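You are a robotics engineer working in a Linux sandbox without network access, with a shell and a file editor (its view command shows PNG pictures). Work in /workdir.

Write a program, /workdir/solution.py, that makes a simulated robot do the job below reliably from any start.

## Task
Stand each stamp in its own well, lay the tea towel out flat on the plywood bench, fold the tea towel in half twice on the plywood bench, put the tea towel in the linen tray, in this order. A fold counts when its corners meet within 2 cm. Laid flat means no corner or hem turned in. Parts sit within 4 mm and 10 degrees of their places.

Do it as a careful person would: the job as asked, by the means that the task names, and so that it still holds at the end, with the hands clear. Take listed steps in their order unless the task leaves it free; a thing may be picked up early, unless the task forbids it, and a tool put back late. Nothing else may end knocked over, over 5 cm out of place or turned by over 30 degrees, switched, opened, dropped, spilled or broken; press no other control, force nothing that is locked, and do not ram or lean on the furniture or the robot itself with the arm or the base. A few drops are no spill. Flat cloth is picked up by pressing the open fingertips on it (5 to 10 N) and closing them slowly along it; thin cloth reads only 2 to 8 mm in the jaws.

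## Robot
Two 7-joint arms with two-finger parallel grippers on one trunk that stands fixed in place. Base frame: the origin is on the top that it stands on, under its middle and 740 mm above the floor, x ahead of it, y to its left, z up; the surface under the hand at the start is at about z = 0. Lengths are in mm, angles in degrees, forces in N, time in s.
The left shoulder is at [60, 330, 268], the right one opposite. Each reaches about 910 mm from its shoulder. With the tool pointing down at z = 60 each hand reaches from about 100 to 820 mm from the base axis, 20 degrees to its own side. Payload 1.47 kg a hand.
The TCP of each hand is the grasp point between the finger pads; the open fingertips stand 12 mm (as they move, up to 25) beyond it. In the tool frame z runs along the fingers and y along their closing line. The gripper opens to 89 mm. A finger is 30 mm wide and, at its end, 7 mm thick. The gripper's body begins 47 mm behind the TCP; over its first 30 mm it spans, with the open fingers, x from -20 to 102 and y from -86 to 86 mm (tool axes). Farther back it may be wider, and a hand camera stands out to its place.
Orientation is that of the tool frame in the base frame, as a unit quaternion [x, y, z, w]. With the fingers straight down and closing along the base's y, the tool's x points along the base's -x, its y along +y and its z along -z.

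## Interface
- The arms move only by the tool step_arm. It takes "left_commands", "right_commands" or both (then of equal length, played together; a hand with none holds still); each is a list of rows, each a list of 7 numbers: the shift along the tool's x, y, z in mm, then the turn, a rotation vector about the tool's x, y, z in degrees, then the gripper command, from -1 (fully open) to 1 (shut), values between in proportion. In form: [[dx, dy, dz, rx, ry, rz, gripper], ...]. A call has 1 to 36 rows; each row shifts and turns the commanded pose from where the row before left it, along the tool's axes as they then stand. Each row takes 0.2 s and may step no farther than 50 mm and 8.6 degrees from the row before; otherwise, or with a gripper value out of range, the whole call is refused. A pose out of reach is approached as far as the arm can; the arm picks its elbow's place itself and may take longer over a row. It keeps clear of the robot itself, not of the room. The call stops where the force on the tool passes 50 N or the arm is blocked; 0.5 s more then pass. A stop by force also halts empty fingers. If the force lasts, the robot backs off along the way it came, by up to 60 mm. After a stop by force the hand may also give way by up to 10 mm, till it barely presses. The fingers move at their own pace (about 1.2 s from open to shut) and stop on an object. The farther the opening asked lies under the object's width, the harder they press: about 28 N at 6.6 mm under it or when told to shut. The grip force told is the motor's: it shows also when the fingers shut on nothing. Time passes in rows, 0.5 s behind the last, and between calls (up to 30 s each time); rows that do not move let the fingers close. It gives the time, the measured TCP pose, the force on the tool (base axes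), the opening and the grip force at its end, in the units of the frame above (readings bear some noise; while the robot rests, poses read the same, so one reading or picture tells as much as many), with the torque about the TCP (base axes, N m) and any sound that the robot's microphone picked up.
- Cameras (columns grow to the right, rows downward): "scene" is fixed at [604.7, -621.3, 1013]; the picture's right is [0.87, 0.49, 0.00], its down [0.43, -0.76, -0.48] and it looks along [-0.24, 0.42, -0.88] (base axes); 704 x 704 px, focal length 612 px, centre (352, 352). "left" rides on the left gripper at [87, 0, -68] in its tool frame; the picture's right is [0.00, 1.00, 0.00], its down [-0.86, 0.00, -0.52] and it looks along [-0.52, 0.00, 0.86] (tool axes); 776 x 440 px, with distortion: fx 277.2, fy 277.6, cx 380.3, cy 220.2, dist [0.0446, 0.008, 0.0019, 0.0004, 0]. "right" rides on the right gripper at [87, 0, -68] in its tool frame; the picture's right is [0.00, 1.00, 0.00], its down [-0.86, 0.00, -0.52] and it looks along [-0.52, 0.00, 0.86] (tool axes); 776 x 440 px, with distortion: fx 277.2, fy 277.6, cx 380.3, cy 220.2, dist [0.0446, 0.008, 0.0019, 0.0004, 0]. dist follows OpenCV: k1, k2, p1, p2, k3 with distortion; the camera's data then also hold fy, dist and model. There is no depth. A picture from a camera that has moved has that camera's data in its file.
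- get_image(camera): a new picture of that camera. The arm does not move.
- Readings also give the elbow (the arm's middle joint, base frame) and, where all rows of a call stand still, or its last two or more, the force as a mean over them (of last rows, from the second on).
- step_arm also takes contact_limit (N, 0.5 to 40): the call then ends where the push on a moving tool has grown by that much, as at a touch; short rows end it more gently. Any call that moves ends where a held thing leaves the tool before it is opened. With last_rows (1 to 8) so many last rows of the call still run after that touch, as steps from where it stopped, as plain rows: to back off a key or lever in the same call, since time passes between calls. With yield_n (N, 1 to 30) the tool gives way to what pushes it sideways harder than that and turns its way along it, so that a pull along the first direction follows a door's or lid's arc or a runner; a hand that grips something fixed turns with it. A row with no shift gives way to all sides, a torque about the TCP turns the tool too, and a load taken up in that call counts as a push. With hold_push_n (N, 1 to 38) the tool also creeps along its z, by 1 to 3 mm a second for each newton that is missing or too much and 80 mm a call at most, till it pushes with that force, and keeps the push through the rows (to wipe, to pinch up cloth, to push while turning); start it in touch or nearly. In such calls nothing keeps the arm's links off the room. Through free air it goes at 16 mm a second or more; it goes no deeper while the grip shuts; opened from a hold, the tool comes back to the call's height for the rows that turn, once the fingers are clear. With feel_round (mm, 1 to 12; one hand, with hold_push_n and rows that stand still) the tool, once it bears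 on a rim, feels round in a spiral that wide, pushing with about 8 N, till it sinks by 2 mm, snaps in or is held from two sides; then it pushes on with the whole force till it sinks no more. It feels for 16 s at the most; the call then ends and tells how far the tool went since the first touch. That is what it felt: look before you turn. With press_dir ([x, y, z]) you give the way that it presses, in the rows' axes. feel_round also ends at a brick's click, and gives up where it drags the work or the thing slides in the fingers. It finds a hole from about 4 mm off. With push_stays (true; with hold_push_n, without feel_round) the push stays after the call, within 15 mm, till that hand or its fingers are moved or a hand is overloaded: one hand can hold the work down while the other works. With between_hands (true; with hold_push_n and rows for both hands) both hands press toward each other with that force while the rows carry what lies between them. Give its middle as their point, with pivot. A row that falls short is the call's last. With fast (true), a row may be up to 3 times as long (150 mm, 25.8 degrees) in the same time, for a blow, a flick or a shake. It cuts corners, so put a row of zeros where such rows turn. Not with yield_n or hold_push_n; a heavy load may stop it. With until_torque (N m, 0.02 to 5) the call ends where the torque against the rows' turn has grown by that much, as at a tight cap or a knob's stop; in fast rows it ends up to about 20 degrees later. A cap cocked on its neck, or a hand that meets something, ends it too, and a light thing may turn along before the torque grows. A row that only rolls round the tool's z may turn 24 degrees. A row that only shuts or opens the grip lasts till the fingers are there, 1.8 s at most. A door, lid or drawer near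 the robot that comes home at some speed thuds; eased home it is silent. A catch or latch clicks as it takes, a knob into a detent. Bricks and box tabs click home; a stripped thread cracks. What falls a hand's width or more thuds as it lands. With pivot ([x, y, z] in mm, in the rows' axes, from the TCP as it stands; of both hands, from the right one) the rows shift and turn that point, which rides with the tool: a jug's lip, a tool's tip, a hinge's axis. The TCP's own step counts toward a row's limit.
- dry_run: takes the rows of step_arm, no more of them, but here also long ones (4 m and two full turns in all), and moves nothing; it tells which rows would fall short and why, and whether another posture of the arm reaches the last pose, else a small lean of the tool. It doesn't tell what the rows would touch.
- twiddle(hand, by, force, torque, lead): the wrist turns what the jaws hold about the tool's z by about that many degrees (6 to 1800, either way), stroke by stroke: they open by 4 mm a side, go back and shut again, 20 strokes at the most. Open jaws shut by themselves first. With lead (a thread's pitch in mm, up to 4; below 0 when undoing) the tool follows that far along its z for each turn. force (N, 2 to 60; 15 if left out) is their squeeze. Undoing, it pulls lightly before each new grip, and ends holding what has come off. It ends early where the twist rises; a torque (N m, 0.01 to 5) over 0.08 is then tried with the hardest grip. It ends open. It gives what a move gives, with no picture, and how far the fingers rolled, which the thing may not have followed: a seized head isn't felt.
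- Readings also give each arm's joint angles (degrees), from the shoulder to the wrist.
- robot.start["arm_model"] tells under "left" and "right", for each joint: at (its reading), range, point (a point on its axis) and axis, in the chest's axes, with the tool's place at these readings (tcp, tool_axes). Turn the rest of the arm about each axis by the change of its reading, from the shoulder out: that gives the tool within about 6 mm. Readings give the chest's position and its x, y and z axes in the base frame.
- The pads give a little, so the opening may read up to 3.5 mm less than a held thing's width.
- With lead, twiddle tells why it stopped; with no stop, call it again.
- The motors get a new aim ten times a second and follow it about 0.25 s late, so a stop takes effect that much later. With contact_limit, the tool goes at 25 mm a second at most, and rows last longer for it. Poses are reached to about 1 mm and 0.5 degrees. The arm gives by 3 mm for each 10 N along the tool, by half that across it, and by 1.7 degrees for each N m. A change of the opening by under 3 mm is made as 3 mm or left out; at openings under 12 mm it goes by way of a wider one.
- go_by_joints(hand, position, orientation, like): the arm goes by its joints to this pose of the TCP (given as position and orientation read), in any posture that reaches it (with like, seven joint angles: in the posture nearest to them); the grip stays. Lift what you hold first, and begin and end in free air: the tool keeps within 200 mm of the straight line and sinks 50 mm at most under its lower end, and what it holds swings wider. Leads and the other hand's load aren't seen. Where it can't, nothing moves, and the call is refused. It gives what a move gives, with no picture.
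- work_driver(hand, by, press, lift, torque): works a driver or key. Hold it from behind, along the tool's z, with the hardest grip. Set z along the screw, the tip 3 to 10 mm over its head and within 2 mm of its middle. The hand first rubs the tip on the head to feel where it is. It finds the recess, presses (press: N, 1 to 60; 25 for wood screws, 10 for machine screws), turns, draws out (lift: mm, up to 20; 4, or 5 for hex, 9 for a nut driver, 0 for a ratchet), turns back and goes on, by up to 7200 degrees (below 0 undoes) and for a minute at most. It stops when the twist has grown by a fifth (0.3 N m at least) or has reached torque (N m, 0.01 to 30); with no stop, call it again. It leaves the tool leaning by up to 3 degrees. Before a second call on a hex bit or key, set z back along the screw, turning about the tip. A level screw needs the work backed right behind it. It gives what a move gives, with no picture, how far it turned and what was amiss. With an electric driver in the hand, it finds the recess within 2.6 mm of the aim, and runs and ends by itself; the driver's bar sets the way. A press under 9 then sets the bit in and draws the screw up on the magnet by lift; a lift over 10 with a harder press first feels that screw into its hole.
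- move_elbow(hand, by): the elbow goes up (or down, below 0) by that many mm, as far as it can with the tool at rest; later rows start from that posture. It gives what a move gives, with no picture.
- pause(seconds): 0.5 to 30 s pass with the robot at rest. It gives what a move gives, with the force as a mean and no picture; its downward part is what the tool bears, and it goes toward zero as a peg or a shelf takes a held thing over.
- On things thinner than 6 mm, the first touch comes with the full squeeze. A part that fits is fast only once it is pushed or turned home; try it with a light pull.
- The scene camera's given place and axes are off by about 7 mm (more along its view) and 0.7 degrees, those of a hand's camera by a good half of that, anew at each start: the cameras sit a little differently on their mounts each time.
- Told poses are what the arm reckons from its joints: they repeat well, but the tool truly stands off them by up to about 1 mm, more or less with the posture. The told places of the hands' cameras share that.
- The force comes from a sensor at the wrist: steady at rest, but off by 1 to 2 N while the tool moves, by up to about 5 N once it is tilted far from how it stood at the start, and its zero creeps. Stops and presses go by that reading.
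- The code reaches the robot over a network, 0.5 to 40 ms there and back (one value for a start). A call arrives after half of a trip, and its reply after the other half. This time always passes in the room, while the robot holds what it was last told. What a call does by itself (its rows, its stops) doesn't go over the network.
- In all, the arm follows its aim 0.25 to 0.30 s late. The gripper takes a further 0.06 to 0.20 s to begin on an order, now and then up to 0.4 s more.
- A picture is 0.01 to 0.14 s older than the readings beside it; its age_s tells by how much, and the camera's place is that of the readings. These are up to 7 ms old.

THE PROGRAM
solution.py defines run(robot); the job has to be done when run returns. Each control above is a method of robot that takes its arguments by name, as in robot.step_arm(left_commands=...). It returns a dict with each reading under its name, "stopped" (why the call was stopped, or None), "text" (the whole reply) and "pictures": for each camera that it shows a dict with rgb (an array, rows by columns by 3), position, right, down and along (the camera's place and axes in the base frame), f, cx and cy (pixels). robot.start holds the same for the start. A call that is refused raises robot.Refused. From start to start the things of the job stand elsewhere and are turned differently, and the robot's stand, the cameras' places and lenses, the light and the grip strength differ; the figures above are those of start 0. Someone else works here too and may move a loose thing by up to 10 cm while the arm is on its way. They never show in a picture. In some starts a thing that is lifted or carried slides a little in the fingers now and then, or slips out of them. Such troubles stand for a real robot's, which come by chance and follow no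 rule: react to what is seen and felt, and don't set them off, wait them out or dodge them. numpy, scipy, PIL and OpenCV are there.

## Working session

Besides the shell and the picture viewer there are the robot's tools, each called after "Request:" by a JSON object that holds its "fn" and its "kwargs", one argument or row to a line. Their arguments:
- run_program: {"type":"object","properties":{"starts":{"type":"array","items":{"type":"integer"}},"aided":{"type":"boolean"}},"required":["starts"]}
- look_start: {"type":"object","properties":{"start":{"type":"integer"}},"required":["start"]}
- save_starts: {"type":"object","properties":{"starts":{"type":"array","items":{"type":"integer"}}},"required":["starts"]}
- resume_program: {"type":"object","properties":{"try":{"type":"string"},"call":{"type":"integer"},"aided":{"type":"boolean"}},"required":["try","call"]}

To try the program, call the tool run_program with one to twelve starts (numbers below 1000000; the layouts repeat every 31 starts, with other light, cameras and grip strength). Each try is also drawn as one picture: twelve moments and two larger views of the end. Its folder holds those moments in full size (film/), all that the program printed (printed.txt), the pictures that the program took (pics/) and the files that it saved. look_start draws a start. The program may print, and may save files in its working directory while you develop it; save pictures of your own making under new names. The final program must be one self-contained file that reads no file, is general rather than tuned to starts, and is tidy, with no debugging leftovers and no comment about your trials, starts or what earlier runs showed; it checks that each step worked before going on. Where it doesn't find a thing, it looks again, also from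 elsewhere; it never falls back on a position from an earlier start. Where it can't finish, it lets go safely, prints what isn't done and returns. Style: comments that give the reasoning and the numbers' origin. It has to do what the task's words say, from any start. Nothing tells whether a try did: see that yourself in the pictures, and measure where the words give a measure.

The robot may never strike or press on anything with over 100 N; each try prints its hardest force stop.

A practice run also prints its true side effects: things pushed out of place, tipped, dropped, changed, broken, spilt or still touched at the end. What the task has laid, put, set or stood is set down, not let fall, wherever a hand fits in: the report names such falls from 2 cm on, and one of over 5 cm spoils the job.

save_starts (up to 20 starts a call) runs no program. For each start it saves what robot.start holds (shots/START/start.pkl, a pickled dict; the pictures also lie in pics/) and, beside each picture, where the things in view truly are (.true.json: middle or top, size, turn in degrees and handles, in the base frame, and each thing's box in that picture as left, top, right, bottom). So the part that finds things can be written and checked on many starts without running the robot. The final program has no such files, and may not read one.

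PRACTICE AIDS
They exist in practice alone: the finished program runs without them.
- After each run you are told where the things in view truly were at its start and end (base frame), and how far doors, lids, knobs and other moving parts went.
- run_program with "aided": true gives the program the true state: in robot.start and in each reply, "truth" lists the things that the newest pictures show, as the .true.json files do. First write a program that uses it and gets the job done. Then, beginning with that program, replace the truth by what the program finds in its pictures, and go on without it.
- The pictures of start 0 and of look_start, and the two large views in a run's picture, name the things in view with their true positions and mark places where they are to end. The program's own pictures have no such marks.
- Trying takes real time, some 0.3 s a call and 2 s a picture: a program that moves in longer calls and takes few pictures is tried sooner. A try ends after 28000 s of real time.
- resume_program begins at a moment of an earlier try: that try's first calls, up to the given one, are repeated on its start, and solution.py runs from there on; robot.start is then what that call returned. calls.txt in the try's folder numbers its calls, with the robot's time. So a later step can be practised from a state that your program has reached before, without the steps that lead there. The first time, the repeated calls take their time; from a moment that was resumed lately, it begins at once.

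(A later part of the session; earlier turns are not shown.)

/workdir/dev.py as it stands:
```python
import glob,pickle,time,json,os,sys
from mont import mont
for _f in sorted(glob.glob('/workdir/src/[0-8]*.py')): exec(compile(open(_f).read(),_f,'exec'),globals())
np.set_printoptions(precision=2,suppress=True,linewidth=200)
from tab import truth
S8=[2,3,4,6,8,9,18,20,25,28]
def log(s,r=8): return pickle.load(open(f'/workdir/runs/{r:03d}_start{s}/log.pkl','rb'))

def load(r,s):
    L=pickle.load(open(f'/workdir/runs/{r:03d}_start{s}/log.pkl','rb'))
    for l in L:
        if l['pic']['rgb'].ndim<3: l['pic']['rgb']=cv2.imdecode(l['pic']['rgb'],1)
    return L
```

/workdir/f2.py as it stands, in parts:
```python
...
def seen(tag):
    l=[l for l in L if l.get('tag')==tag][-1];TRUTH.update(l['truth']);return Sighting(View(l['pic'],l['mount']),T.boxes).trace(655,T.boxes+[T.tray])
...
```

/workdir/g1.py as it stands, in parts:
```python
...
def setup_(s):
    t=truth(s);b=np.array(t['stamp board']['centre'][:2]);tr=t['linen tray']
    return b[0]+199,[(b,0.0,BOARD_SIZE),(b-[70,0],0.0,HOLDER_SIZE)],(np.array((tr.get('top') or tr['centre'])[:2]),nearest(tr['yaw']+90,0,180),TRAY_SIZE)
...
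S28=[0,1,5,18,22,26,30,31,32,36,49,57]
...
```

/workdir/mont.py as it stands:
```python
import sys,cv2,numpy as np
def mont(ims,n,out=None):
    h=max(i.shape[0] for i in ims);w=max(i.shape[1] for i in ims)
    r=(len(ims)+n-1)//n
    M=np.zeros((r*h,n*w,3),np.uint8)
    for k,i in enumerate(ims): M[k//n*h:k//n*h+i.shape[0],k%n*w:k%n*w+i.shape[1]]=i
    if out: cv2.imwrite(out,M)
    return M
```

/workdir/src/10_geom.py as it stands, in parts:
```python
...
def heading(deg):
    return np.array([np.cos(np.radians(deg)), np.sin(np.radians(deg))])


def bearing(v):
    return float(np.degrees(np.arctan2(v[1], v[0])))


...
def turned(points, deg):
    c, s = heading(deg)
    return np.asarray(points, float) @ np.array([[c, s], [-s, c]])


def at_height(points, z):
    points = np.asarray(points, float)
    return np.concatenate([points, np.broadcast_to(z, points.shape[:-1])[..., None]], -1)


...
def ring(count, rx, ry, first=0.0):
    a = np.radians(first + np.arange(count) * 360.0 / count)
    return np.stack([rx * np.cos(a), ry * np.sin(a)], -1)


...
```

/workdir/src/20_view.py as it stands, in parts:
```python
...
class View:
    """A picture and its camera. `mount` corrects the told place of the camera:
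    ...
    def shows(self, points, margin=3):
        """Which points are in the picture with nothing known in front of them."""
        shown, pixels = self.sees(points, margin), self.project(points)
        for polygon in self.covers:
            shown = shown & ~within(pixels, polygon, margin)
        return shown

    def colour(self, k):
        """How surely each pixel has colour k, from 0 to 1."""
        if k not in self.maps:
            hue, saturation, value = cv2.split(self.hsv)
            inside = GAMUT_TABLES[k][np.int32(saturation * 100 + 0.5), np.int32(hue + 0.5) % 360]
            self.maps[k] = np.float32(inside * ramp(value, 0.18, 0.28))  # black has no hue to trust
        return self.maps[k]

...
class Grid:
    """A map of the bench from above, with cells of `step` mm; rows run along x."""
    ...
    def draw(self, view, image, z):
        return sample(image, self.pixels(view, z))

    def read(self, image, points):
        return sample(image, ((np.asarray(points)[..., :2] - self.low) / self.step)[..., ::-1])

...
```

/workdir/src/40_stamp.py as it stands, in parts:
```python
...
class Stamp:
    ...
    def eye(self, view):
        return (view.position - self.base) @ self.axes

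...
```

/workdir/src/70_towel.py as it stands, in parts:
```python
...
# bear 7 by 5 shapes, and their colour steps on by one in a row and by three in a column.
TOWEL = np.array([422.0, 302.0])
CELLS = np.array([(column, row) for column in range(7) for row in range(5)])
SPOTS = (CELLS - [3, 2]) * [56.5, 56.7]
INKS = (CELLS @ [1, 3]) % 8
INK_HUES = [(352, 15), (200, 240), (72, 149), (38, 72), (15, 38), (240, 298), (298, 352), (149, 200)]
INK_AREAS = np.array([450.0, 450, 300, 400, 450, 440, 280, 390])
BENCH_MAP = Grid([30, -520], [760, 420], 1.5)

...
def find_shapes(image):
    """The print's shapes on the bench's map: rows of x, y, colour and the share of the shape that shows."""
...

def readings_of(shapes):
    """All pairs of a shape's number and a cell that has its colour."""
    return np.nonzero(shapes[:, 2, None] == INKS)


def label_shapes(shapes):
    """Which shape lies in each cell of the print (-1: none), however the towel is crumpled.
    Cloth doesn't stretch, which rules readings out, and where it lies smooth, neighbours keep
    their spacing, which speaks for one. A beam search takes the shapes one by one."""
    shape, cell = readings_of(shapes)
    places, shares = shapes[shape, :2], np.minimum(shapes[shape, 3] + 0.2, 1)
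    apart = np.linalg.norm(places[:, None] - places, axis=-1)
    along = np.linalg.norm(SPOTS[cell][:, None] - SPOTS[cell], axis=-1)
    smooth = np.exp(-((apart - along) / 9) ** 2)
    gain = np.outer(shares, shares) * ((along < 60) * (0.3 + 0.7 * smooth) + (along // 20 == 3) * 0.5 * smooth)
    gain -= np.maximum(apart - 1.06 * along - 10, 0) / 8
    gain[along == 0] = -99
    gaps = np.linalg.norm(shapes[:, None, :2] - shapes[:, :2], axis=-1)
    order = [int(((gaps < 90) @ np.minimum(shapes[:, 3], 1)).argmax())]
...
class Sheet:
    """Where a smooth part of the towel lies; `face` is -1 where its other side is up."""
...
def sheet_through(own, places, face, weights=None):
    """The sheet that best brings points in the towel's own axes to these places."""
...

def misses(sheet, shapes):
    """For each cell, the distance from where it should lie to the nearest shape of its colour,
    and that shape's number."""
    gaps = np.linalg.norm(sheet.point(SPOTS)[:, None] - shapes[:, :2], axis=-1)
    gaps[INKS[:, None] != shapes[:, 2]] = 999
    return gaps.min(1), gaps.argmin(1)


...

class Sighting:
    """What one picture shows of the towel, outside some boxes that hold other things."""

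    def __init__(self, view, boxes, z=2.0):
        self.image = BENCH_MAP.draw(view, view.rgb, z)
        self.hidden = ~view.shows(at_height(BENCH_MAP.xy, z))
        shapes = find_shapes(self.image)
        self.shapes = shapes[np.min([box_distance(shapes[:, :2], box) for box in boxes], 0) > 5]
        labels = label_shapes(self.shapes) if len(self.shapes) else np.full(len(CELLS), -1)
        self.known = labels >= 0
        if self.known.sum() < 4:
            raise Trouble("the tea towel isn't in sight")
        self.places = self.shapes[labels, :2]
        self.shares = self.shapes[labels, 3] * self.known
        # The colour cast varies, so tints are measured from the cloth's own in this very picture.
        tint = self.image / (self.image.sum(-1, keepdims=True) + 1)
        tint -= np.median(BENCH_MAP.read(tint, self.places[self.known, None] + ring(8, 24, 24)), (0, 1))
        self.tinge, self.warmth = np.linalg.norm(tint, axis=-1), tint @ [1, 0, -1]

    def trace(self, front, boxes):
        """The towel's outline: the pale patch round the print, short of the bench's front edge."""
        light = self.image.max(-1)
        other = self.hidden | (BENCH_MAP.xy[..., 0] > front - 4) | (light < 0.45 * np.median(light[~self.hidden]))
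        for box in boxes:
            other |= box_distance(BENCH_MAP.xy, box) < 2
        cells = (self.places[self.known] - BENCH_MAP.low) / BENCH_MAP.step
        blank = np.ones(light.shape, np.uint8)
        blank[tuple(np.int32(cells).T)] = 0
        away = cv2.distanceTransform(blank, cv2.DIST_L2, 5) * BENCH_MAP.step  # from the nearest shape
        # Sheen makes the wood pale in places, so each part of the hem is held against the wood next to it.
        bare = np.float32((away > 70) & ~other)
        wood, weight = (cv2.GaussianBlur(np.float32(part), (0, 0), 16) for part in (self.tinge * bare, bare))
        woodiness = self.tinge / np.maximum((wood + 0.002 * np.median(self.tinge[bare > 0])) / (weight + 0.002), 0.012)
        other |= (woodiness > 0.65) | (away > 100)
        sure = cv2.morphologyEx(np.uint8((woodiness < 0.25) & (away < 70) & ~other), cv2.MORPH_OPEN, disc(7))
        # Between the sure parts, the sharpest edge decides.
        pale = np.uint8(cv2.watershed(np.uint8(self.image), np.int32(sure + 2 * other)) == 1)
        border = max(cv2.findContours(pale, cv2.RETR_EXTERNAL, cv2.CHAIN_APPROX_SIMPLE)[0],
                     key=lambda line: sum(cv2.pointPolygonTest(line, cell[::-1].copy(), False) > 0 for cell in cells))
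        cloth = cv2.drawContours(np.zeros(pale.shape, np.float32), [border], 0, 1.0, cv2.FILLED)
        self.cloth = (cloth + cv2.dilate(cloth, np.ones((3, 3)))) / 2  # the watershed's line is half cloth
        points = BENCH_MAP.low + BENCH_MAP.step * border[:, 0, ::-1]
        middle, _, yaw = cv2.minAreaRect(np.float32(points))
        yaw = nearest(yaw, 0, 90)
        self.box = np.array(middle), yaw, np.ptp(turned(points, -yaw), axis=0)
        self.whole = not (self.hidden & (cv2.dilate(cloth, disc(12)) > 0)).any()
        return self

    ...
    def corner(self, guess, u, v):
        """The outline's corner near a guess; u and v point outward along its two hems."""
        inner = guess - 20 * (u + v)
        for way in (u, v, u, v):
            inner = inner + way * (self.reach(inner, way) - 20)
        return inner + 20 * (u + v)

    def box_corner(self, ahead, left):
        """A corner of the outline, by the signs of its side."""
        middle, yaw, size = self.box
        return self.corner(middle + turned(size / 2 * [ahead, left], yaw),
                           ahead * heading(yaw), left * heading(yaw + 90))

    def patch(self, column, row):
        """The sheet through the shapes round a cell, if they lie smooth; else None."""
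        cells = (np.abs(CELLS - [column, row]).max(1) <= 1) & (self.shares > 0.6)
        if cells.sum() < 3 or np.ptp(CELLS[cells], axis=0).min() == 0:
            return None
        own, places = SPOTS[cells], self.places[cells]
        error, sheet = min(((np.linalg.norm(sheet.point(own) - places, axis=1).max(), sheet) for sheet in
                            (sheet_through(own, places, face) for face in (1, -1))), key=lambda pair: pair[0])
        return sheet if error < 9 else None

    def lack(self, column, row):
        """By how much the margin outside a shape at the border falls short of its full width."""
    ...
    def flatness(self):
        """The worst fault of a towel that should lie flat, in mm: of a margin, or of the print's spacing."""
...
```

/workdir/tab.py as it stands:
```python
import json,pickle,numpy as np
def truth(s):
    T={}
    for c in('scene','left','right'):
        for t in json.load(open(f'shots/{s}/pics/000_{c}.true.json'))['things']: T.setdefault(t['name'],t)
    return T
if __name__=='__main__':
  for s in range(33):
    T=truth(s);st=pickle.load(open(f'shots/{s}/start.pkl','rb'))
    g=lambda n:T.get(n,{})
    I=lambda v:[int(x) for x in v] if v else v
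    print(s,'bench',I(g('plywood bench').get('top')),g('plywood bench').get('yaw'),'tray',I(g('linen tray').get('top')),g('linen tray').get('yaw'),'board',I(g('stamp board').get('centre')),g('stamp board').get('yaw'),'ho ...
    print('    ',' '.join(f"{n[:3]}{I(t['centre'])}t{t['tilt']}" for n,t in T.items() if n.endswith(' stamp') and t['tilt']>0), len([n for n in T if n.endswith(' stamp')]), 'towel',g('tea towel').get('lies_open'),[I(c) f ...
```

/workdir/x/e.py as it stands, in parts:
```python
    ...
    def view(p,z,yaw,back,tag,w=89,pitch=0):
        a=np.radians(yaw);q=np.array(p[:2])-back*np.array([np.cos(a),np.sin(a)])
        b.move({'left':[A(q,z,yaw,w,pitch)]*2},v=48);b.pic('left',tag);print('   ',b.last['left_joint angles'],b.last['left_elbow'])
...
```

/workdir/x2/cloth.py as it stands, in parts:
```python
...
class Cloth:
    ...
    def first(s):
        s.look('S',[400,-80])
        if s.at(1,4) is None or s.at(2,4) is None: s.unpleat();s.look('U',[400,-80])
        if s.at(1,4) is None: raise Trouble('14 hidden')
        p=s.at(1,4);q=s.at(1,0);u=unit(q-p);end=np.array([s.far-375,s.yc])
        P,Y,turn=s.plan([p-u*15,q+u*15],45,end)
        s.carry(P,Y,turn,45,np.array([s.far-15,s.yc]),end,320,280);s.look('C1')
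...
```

View /workdir/v/a.jpg

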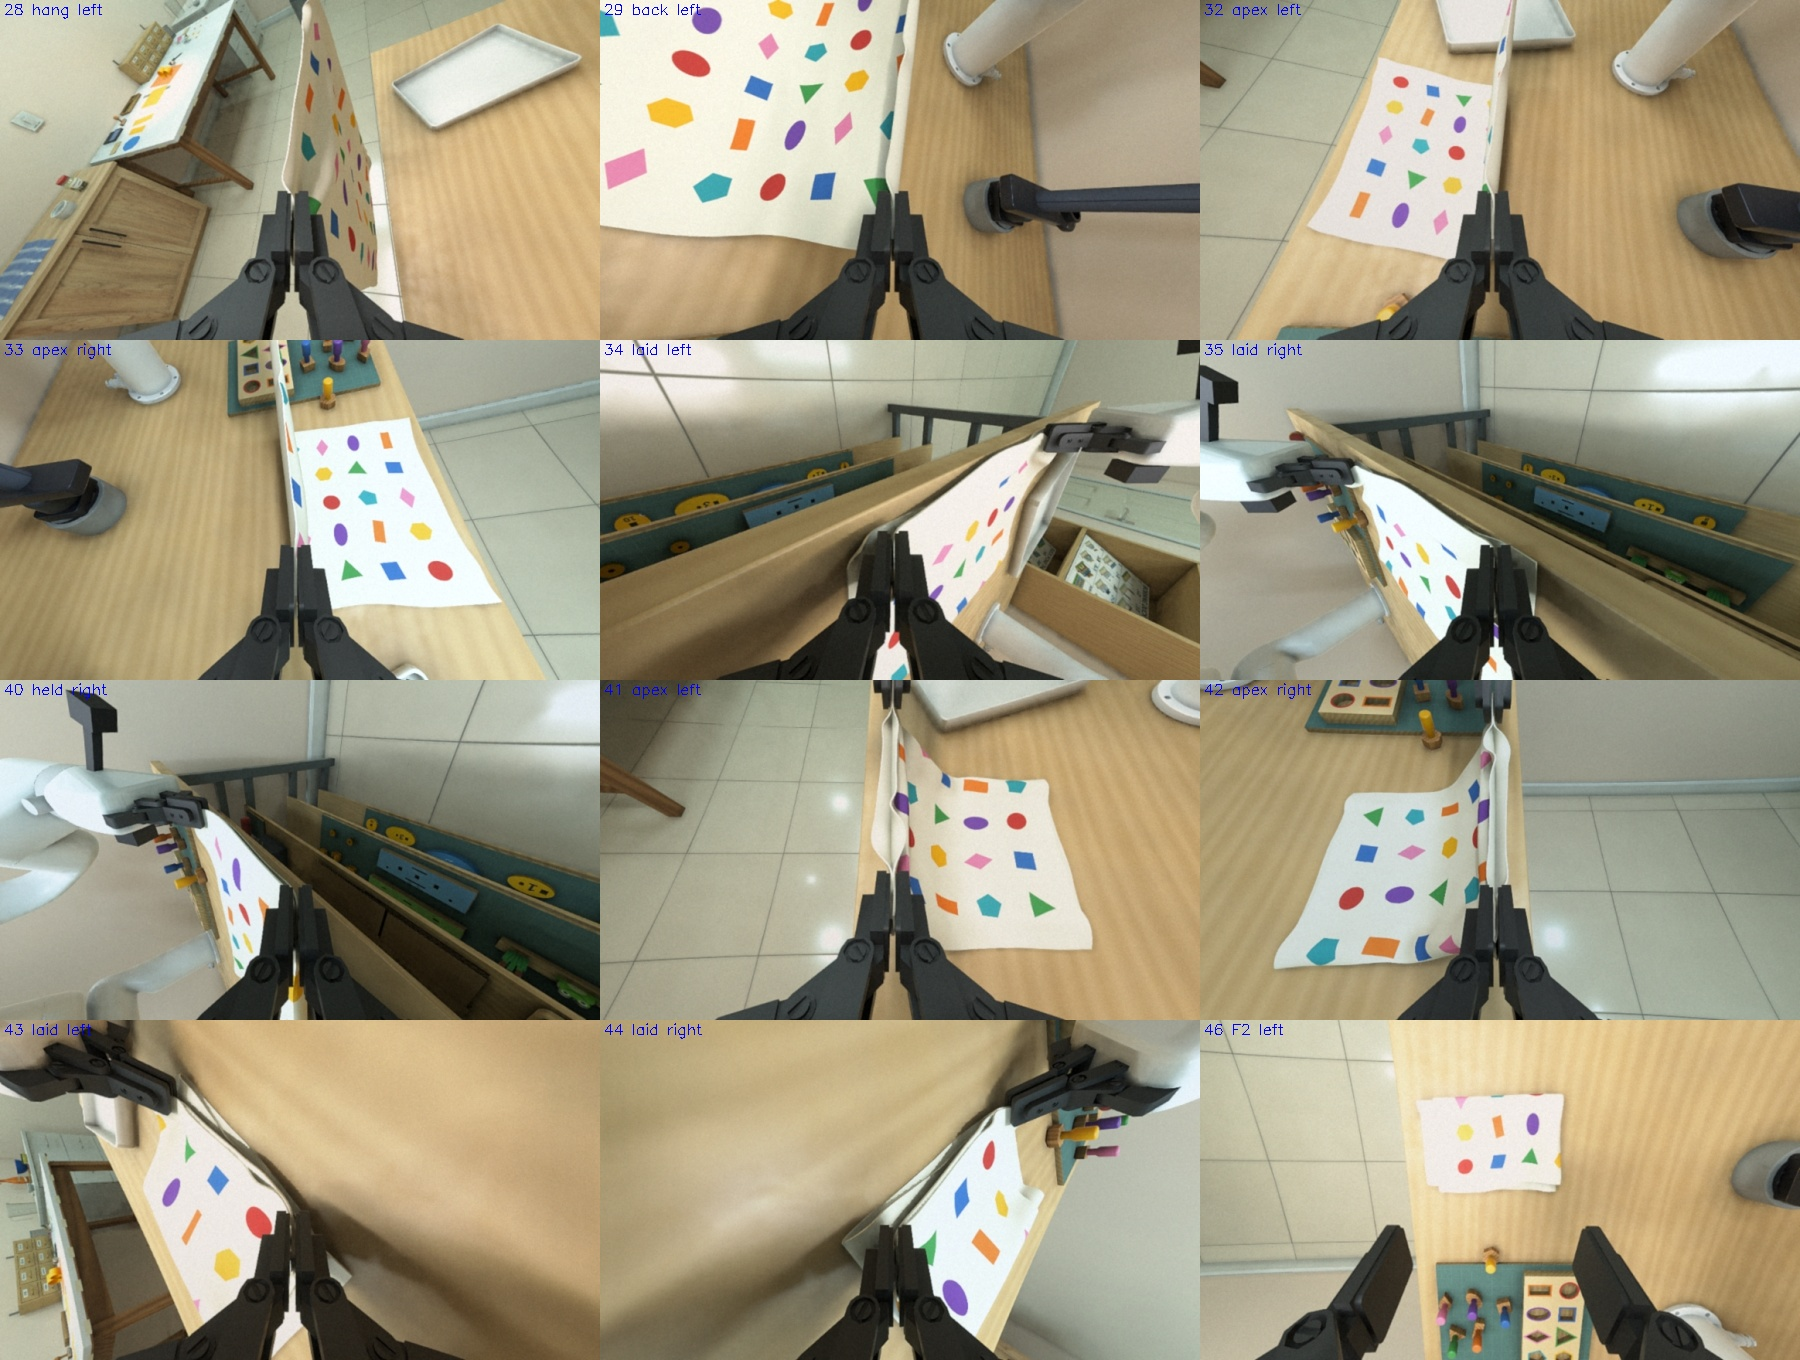

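```bash
cd /workdir && python3 - <<'E'
import re
p='src/70_towel.py';s=open(p).read()
s=s.replace('TOWEL = np.array([422.0, 302.0])','TOWEL = np.array([438.0, 308.0])').replace('SPOTS = (CELLS - [3, 2]) * [56.5, 56.7]','SPOTS = (CELLS - [3, 2]) * 57.0')
s=s.replace('''INKS = (CELLS @ [1, 3]) % 8
''','''INKS = (CELLS @ [1, 3]) % 8
PRINT = np.column_stack([SPOTS, INKS])  # rows of a place and a colour, like these, are called marks
LAYER = 1.8                             # the cloth's thickness
''')
s=s.replace('''def readings_of(shapes):
    """All pairs of a shape's number and a cell that has its colour."""
    return np.nonzero(shapes[:, 2, None] == INKS)


''','''def whole_shapes(view, layers):
    """The shapes that show fully, on top of that many layers of cloth."""
    shapes = find_shapes(BENCH_MAP.draw(view, view.rgb, layers * LAYER))
    return shapes[np.abs(shapes[:, 3] - 1.05) < 0.4]


''')
s=s.replace('''    shape, cell = readings_of(shapes)
    places, shares =''','''    shape, cell = np.nonzero(shapes[:, 2, None] == INKS)
    places, shares =''')
a=s.index('def misses(sheet, shapes):');b=s.index('class Sighting:')
s=s[:a]+'''def pairs_of(sheet, marks, shapes, reach):
    """The marks that have a shape of their colour within reach of where the sheet has them:
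    their own places, and those of the shapes."""
    gaps = np.linalg.norm(sheet.point(marks[:, :2])[:, None] - shapes[:, :2], axis=-1)
    gaps[marks[:, 2, None] != shapes[:, 2]] = np.inf
    mark, shape = np.nonzero(gaps <= gaps.min(1, keepdims=True, initial=reach))
    return marks[mark, :2], shapes[shape, :2]


class Fit:
    """Marks on a picture's shapes, from a guess that may be 50 mm off: no colour comes twice within 160 mm."""

    def __init__(self, guess, marks, shapes):
        self.sheet = Sheet(guess.middle, guess.yaw, guess.face)
        self.own, self.places = pairs_of(guess, marks, shapes, 50)
        if len(self.own):
            self.sheet.middle += np.median(self.places - guess.point(self.own), 0)
        for reach in (20, 14):
            self.own, self.places = pairs_of(self.sheet, marks, shapes, reach)
            if len(self.own) > 1:
                self.sheet = sheet_through(self.own, self.places, guess.face)
        self.count = len(self.own)

    def points(self, own):
        """Cloth gives, so each point goes mainly by the shapes next to it."""
        return np.array([sheet_through(self.own, self.places, self.sheet.face,
                                       np.exp(-np.linalg.norm(self.own - point, axis=1) / 50)).point(point)
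                         for point in own])


def search(marks, shapes, faces=(1, -1)):
    """The best fit of the marks anywhere, tried from every two neighbours; None under four shapes."""
    shapes = shapes[shapes[:, 3] > 0.6]
    shape, mark = np.nonzero(shapes[:, 2, None] == marks[:, 2])
    places, own = shapes[shape, :2], marks[mark, :2]
    apart, along = (np.linalg.norm(p[:, None] - p, axis=-1) for p in (places, own))
    sheets = [sheet_through(own[two], places[two], face) for face in faces
              for two in np.argwhere(np.triu((np.abs(apart - along) < 7) & (along > 45) & (along < 90)))]
    best = max(sheets, key=lambda sheet: sum(len(pairs_of(sheet, marks, shapes, reach)[0]) for reach in (8, 16)),
               default=None)
    fit = best and Fit(best, marks, shapes)
    return fit if fit and fit.count > 3 else None


class Pattern:
    """The marks and corners of this very towel, measured as it lies flat: woven cloth is never quite true,
    and its corners lie up to 10 mm off a rectangle's. Here x points to the far hem and y to the left."""

    def __init__(self, places, far, near):
        sheet = Sheet((far + near).mean(0) / 2, bearing((far - near).sum(0)), 1)
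        self.marks = np.column_stack([sheet.own(places), INKS])
        self.far, self.near = sheet.own(far), sheet.own(near)  # the left corner comes first
        self.sides = (self.far + self.near) / 2

    def part(self, columns, rows):
        """The marks from one column to another and from one row to another, counted from the middle."""
        steps = np.round(self.marks[:, :2] / (SPOTS[1, 1] - SPOTS[0, 1]))
        low, high = np.transpose([columns, rows])
        return self.marks[((steps >= low) & (steps <= high)).all(1)]


'''+s[b:]
s=s.replace('''    def __init__(self, view, boxes, z=2.0):
        self.image = BENCH_MAP.draw(view, view.rgb, z)
        self.hidden = ~view.shows(at_height(BENCH_MAP.xy, z))''','''    def __init__(self, view, boxes, layers=1):
        self.image = BENCH_MAP.draw(view, view.rgb, layers * LAYER)
        self.hidden = ~view.shows(at_height(BENCH_MAP.xy, 0.0))''')
s=s.replace('''        self.whole = not''','''        self.overhangs = points[:, 0].max() > front - 8
        self.whole = not''')
s=s.replace('''        return inner + 20 * (u + v)
''','''        corner = inner + 20 * (u + v)
        for way, other in ((u, v), (v, u)) * 2:  # hems are wavy, so each is followed into the corner
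            near, far = (self.reach(corner - 20 * way - off * other, way, 5.0) - 20 for off in (10, 25))
            corner = corner + way * (near + np.clip(near - far, -8, 8) * 10 / 15)
        return corner
''')
a=s.index('    def box_corner');b=s.index('    def patch')
s=s[:a]+'''    def box_end(self, ahead):
        """The outline's two corners at its far end (1) or its near one (-1), the left one first."""
        middle, yaw, size = self.box
        return np.array([self.corner(middle + turned(size / 2 * [ahead, left], yaw),
                                     ahead * heading(yaw), left * heading(yaw + 90)) for left in (1, -1)])

    def hem(self, column):
        """The two corners beyond a border column, the left one first; None unless both lie flat."""
        if max(self.lack(column, row) for row in (0, 4)) > FLAT:
            return None
        corners = []
        for row in (0, 4):
            sheet, signs = self.patch(column, row), np.sign(SPOTS[5 * column + row])
            u, v = (sheet.point(signs * axis) - sheet.middle for axis in np.eye(2))
            corners.append(self.corner(sheet.point(signs * TOWEL / 2), u, v))
        return np.array(sorted(corners, key=lambda corner: -corner[1]))

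'''+s[b:]
s=s.replace('''BENCH_MAP = Grid(''','''FLAT = 20.0  # what a margin may fall short of: it waves by 12 mm, and a hem that is turned in takes 30 or more
BENCH_MAP = Grid(''')
open(p,'w').write(s)
E
cat > g3.py <<'E'
from g1 import setup_,S28
from dev import *
for r,S in ((28,S28),):
  for s in S:
    for l in load(r,s):
        if l.get('tag')=='S' and l['truth'].get('tea towel',{}).get('lies_open',0)>.8:
            F,boxes,tray=setup_(s);seen=Sighting(View(l['pic'],l['mount']),boxes).trace(F,boxes+[tray]);t=l['truth']['tea towel']
            c=np.array(t['own_corners'])
            print(s,t['lies_open'],t['top_z'],'flat',round(seen.flatness(),1),'lack',[int(min(seen.lack(a,b),99)) for a in (0,6) for b in (0,4)],seen.overhangs,int(c[:,0].max()-F),[None if h is None else [int(np.linalg.norm(c[:,:2]-p,axis=1).min()) for p in h] for h in (seen.hem(0),seen.hem(6))])
E
python3 g3.py
```

```text
0 0.91 23.0 flat inf lack [2, 5, 99, 99] False -19 [[5, 0], None]
0 1.0 8.0 flat 5.4 lack [1, 3, 5, 0] False -15 [[3, 1], [2, 1]]
1 1.0 7.0 flat 6.5 lack [-1, 5, 6, 1] False -13 [[5, 2], [1, 1]]
5 0.85 27.0 flat inf lack [0, 4, 99, 99] False -16 [[6, 3], None]
5 1.0 8.0 flat 6.9 lack [0, 3, 6, 6] True 0 [[3, 1], [4, 3]]
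18 1.0 5.0 flat 5.2 lack [0, 4, 5, 0] False -15 [[2, 3], [0, 3]]
22 1.0 6.0 flat inf lack [0, 6, 4, 2] False -14 [[6, 3], [1, 3]]
26 1.0 7.0 flat 7.0 lack [0, 7, 6, 2] False -11 [[3, 1], [1, 2]]
30 0.9 18.0 flat inf lack [0, 4, 99, 99] False -21 [[1, 3], None]
30 0.85 26.0 flat inf lack [99, 99, 4, 1] False -21 [None, [0, 2]]
30 1.0 7.0 flat 4.8 lack [0, 4, 4, 2] False -15 [[0, 3], [2, 2]]
31 0.93 23.0 flat inf lack [1, 4, 99, 99] False -10 [[5, 2], None]
31 1.0 7.0 flat 6.2 lack [0, 3, 6, 0] True -3 [[3, 3], [1, 2]]
32 0.87 19.0 flat inf lack [0, 4, 99, 99] False -19 [[3, 1], None]
32 1.0 4.0 flat 4.6 lack [0, 4, 4, 1] True -3 [[2, 0], [4, 1]]
36 1.0 7.0 flat 6.2 lack [0, 6, 5, 3] False -10 [[0, 1], [2, 1]]
49 0.93 30.0 flat inf lack [1, 4, 99, 99] False -12 [[2, 1], None]
49 1.0 8.0 flat 5.4 lack [0, 3, 5, 1] False -14 [[2, 6], [2, 1]]
57 0.92 34.0 flat inf lack [0, 3, 99, 99] False -19 [[2, 0], None]
57 1.0 6.0 flat 3.7 lack [0, 3, 3, 1] False -15 [[2, 0], [3, 1]]
```

```bash
cd /workdir && cat > g4.py <<'E'
from g1 import setup_,S28
from dev import *
s=22;l=[l for l in load(28,s) if l.get('tag')=='S'][-1]
F,boxes,tray=setup_(s);seen=Sighting(View(l['pic'],l['mount']),boxes).trace(F,boxes+[tray])
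print(seen.shares.reshape(7,5));print([(tuple(c),seen.lack(*c)) for c in CELLS if (c[0] in (0,6) or c[1] in (0,4)) and seen.lack(*c)>10])
im=np.uint8(seen.image[::-1,::-1,::-1]);cv2.imwrite('v/a.jpg',np.hstack([cv2.resize(im,None,fx=1.4,fy=1.4)]))
for s in S28:
  l=[l for l in load(28,s) if l.get('tag')=='S'][-1]
  F,boxes,tray=setup_(s);seen=Sighting(View(l['pic'],l['mount']),boxes)
  print(s,[ (round(seen.shares[INKS==k].min(),2),round(seen.shares[INKS==k].max(),2)) for k in range(8)])
E
python3 g4.py
```

```text
[[1.16 1.33 1.27 0.91 1.14]
 [0.84 1.05 0.97 0.98 0.96]
 [0.97 0.93 1.11 1.27 1.17]
 [0.97 1.23 0.89 1.1  0.97]
 [1.04 0.93 0.99 0.92 1.07]
 [0.89 1.09 0.   1.15 0.86]
 [1.05 0.8  1.01 0.89 0.9 ]]
[]
0 [(np.float64(1.05), np.float64(1.14)), (np.float64(0.93), np.float64(1.04)), (np.float64(0.92), np.float64(1.05)), (np.float64(1.23), np.float64(1.42)), (np.float64(1.08), np.float64(1.13)), (np.float64(1.02), np.float64(1.12)), (np.float64(1.16), np.float64(1.35)), (np.float64(1.1), np.float64(1.17))]
1 [(np.float64(1.12), np.float64(1.16)), (np.float64(1.03), np.float64(1.1)), (np.float64(1.09), np.float64(1.18)), (np.float64(1.42), np.float64(1.48)), (np.float64(1.08), np.float64(1.14)), (np.float64(1.16), np.float64(1.21)), (np.float64(1.27), np.float64(1.43)), (np.float64(1.12), np.float64(1.29))]
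5 [(np.float64(0.98), np.float64(1.1)), (np.float64(0.78), np.float64(0.94)), (np.float64(0.94), np.float64(1.15)), (np.float64(0.79), np.float64(1.37)), (np.float64(0.89), np.float64(1.06)), (np.float64(0.84), np.float64(1.0)), (np.float64(1.06), np.float64(1.25)), (np.float64(0.95), np.float64(1.07))]
18 [(np.float64(1.1), np.float64(1.16)), (np.float64(1.04), np.float64(1.08)), (np.float64(1.03), np.float64(1.18)), (np.float64(1.38), np.float64(1.43)), (np.float64(1.01), np.float64(1.08)), (np.float64(1.05), np.float64(1.19)), (np.float64(1.19), np.float64(1.35)), (np.float64(1.12), np.float64(1.29))]
22 [(np.float64(1.07), np.float64(1.16)), (np.float64(0.8), np.float64(0.9)), (np.float64(0.9), np.float64(0.99)), (np.float64(0.0), np.float64(1.33)), (np.float64(1.01), np.float64(1.14)), (np.float64(0.89), np.float64(0.96)), (np.float64(1.05), np.float64(1.27)), (np.float64(0.89), np.float64(0.98))]
26 [(np.float64(1.08), np.float64(1.1)), (np.float64(0.93), np.float64(1.04)), (np.float64(0.98), np.float64(1.1)), (np.float64(1.33), np.float64(1.39)), (np.float64(1.01), np.float64(1.07)), (np.float64(1.05), np.float64(1.11)), (np.float64(1.14), np.float64(1.28)), (np.float64(1.06), np.float64(1.21))]
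30 [(np.float64(1.11), np.float64(1.14)), (np.float64(0.96), np.float64(1.07)), (np.float64(0.95), np.float64(1.08)), (np.float64(1.34), np.float64(1.41)), (np.float64(1.04), np.float64(1.16)), (np.float64(1.03), np.float64(1.16)), (np.float64(1.2), np.float64(1.39)), (np.float64(1.04), np.float64(1.25))]
31 [(np.float64(1.08), np.float64(1.13)), (np.float64(0.88), np.float64(1.04)), (np.float64(0.98), np.float64(1.15)), (np.float64(1.29), np.float64(1.39)), (np.float64(0.98), np.float64(1.08)), (np.float64(1.03), np.float64(1.13)), (np.float64(1.22), np.float64(1.36)), (np.float64(1.11), np.float64(1.22))]
32 [(np.float64(1.09), np.float64(1.14)), (np.float64(1.06), np.float64(1.12)), (np.float64(1.1), np.float64(1.22)), (np.float64(1.34), np.float64(1.42)), (np.float64(1.02), np.float64(1.08)), (np.float64(1.15), np.float64(1.18)), (np.float64(1.29), np.float64(1.33)), (np.float64(1.25), np.float64(1.29))]
36 [(np.float64(1.06), np.float64(1.12)), (np.float64(0.88), np.float64(1.03)), (np.float64(1.01), np.float64(1.13)), (np.float64(1.32), np.float64(1.37)), (np.float64(1.02), np.float64(1.09)), (np.float64(1.04), np.float64(1.09)), (np.float64(1.05), np.float64(1.37)), (np.float64(1.07), np.float64(1.21))]
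49 [(np.float64(1.01), np.float64(1.16)), (np.float64(1.01), np.float64(1.1)), (np.float64(1.09), np.float64(1.18)), (np.float64(1.27), np.float64(1.41)), (np.float64(1.05), np.float64(1.1)), (np.float64(1.03), np.float64(1.19)), (np.float64(1.25), np.float64(1.34)), (np.float64(1.19), np.float64(1.27))]
57 [(np.float64(1.12), np.float64(1.2)), (np.float64(0.98), np.float64(1.1)), (np.float64(1.03), np.float64(1.2)), (np.float64(1.38), np.float64(1.45)), (np.float64(1.02), np.float64(1.12)), (np.float64(1.13), np.float64(1.18)), (np.float64(1.28), np.float64(1.36)), (np.float64(1.18), np.float64(1.27))]
```

View /workdir/v/a.jpg

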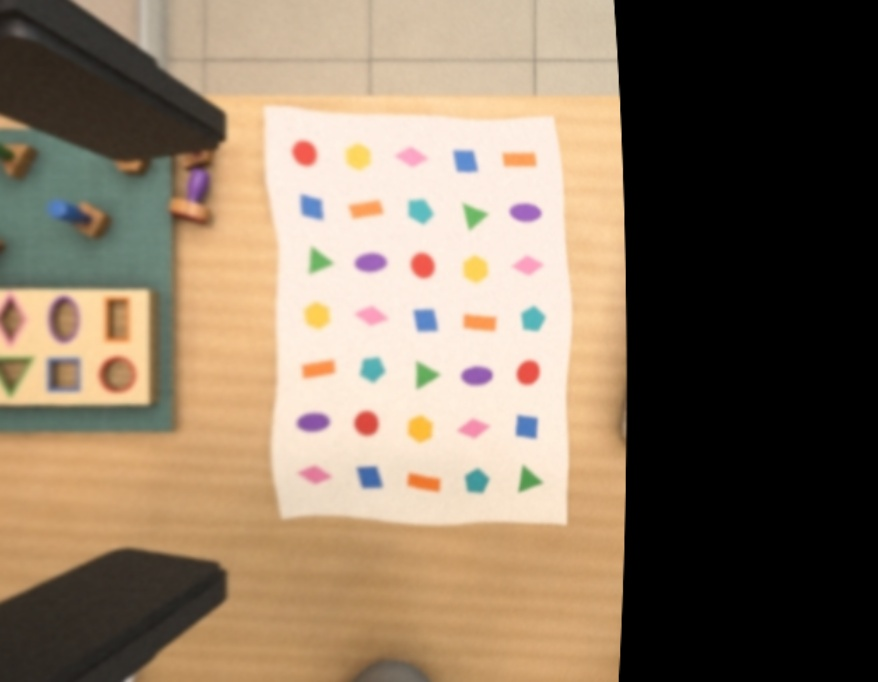

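```bash
cd /workdir && cat > g5.py <<'E'
from g1 import setup_
from dev import *
import re
R=[]
for d in sorted(glob.glob('runs/0[12]*_start*')):
    r,s=map(int,re.findall(r'\d+',d))
    if r<21 or not os.path.exists(d+'/log.pkl'): continue
    L=[l for l in pickle.load(open(d+'/log.pkl','rb')) if l.get('tag')=='S' and l['truth'].get('tea towel',{}).get('lies_open',0)>.97]
    if not L or any(x[0]==s for x in R): continue
    l=L[-1];l['pic']['rgb']=cv2.imdecode(l['pic']['rgb'],1) if l['pic']['rgb'].ndim<3 else l['pic']['rgb']
    F,boxes,tray=setup_(s);seen=Sighting(View(l['pic'],l['mount']),boxes);f=search(PRINT,seen.shapes)
    P=np.where(seen.known[:,None],seen.places,f.sheet.point(SPOTS))
    c=BENCH_MAP.read(seen.image,P[:,None]+ring(6,3,3)).mean(1);g=np.median(BENCH_MAP.read(seen.image,P[:,None]+ring(8,26,26)),1)
    H=lambda c:cv2.cvtColor(np.float32(c[None]/255),cv2.COLOR_RGB2HSV)[0]
    h=H(c);gm=np.median(g,0);hb=H(c/gm*200);R.append((s,h,hb))
    print(s,np.int32(gm),'Y',np.int32([h[INKS==3,0].min(),h[INKS==3,0].max()]),'O',np.int32([h[INKS==4,0].min(),h[INKS==4,0].max()]),'bal Y',np.int32([hb[INKS==3,0].min(),hb[INKS==3,0].max()]),'O',np.int32([hb[INKS==4,0].min(),hb[INKS==4,0].max()]),'V',h[INKS==3,2].max().round(2),seen.known.sum())
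for j in (1,2):
  for k in range(8):
    a=np.concatenate([x[j][INKS==k] for x in R]);hh=(a[:,0]+60*(k==0))%360-60*(k==0);print(j,k,np.int32(np.percentile(hh,[0,50,100])),np.percentile(a[:,1],[0,50,100]).round(2))
E
python3 g5.py
```

```text
0 [247 242 233] Y [42 48] O [25 27] bal Y [43 50] O [25 27] V 0.98 35
1 [230 231 233] Y [43 49] O [24 27] bal Y [43 49] O [24 27] V 0.92 35
18 [239 251 241] Y [45 50] O [26 29] bal Y [42 46] O [24 26] V 1.0 35
22 [254 239 225] Y [39 45] O [22 25] bal Y [42 50] O [23 27] V 1.0 34
26 [254 254 249] Y [43 48] O [24 28] bal Y [43 48] O [24 28] V 1.0 35
30 [254 254 254] Y [41 51] O [22 28] bal Y [41 51] O [22 28] V 1.0 35
31 [237 240 239] Y [44 52] O [25 28] bal Y [44 51] O [24 27] V 0.94 35
32 [254 254 254] Y [45 55] O [25 30] bal Y [45 55] O [25 30] V 1.0 35
36 [237 240 234] Y [42 48] O [24 27] bal Y [41 47] O [23 26] V 0.96 35
49 [232 240 235] Y [44 48] O [24 26] bal Y [42 46] O [23 24] V 0.97 35
5 [254 249 235] Y [41 49] O [23 27] bal Y [41 50] O [23 27] V 1.0 34
57 [246 244 238] Y [42 48] O [24 27] bal Y [43 48] O [24 26] V 0.98 35
1 0 [0 2 4] [0.59 0.66 0.72]
1 1 [213 215 216] [0.54 0.65 0.71]
1 2 [114 127 137] [0.44 0.5  0.56]
1 3 [39 46 55] [0.58 0.7  0.87]
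1 4 [22 26 30] [0.59 0.7  0.79]
1 5 [258 266 280] [0.46 0.51 0.55]
1 6 [306 329 342] [0.28 0.37 0.46]
1 7 [181 186 190] [0.52 0.63 0.69]
2 0 [0 2 3] [0.59 0.65 0.69]
2 1 [213 216 217] [0.59 0.65 0.71]
2 2 [123 129 137] [0.44 0.5  0.56]
2 3 [41 47 55] [0.57 0.7  0.87]
2 4 [22 25 30] [0.59 0.69 0.79]
2 5 [258 264 269] [0.49 0.52 0.56]
2 6 [306 326 336] [0.28 0.37 0.44]
2 7 [186 188 192] [0.57 0.64 0.69]
```

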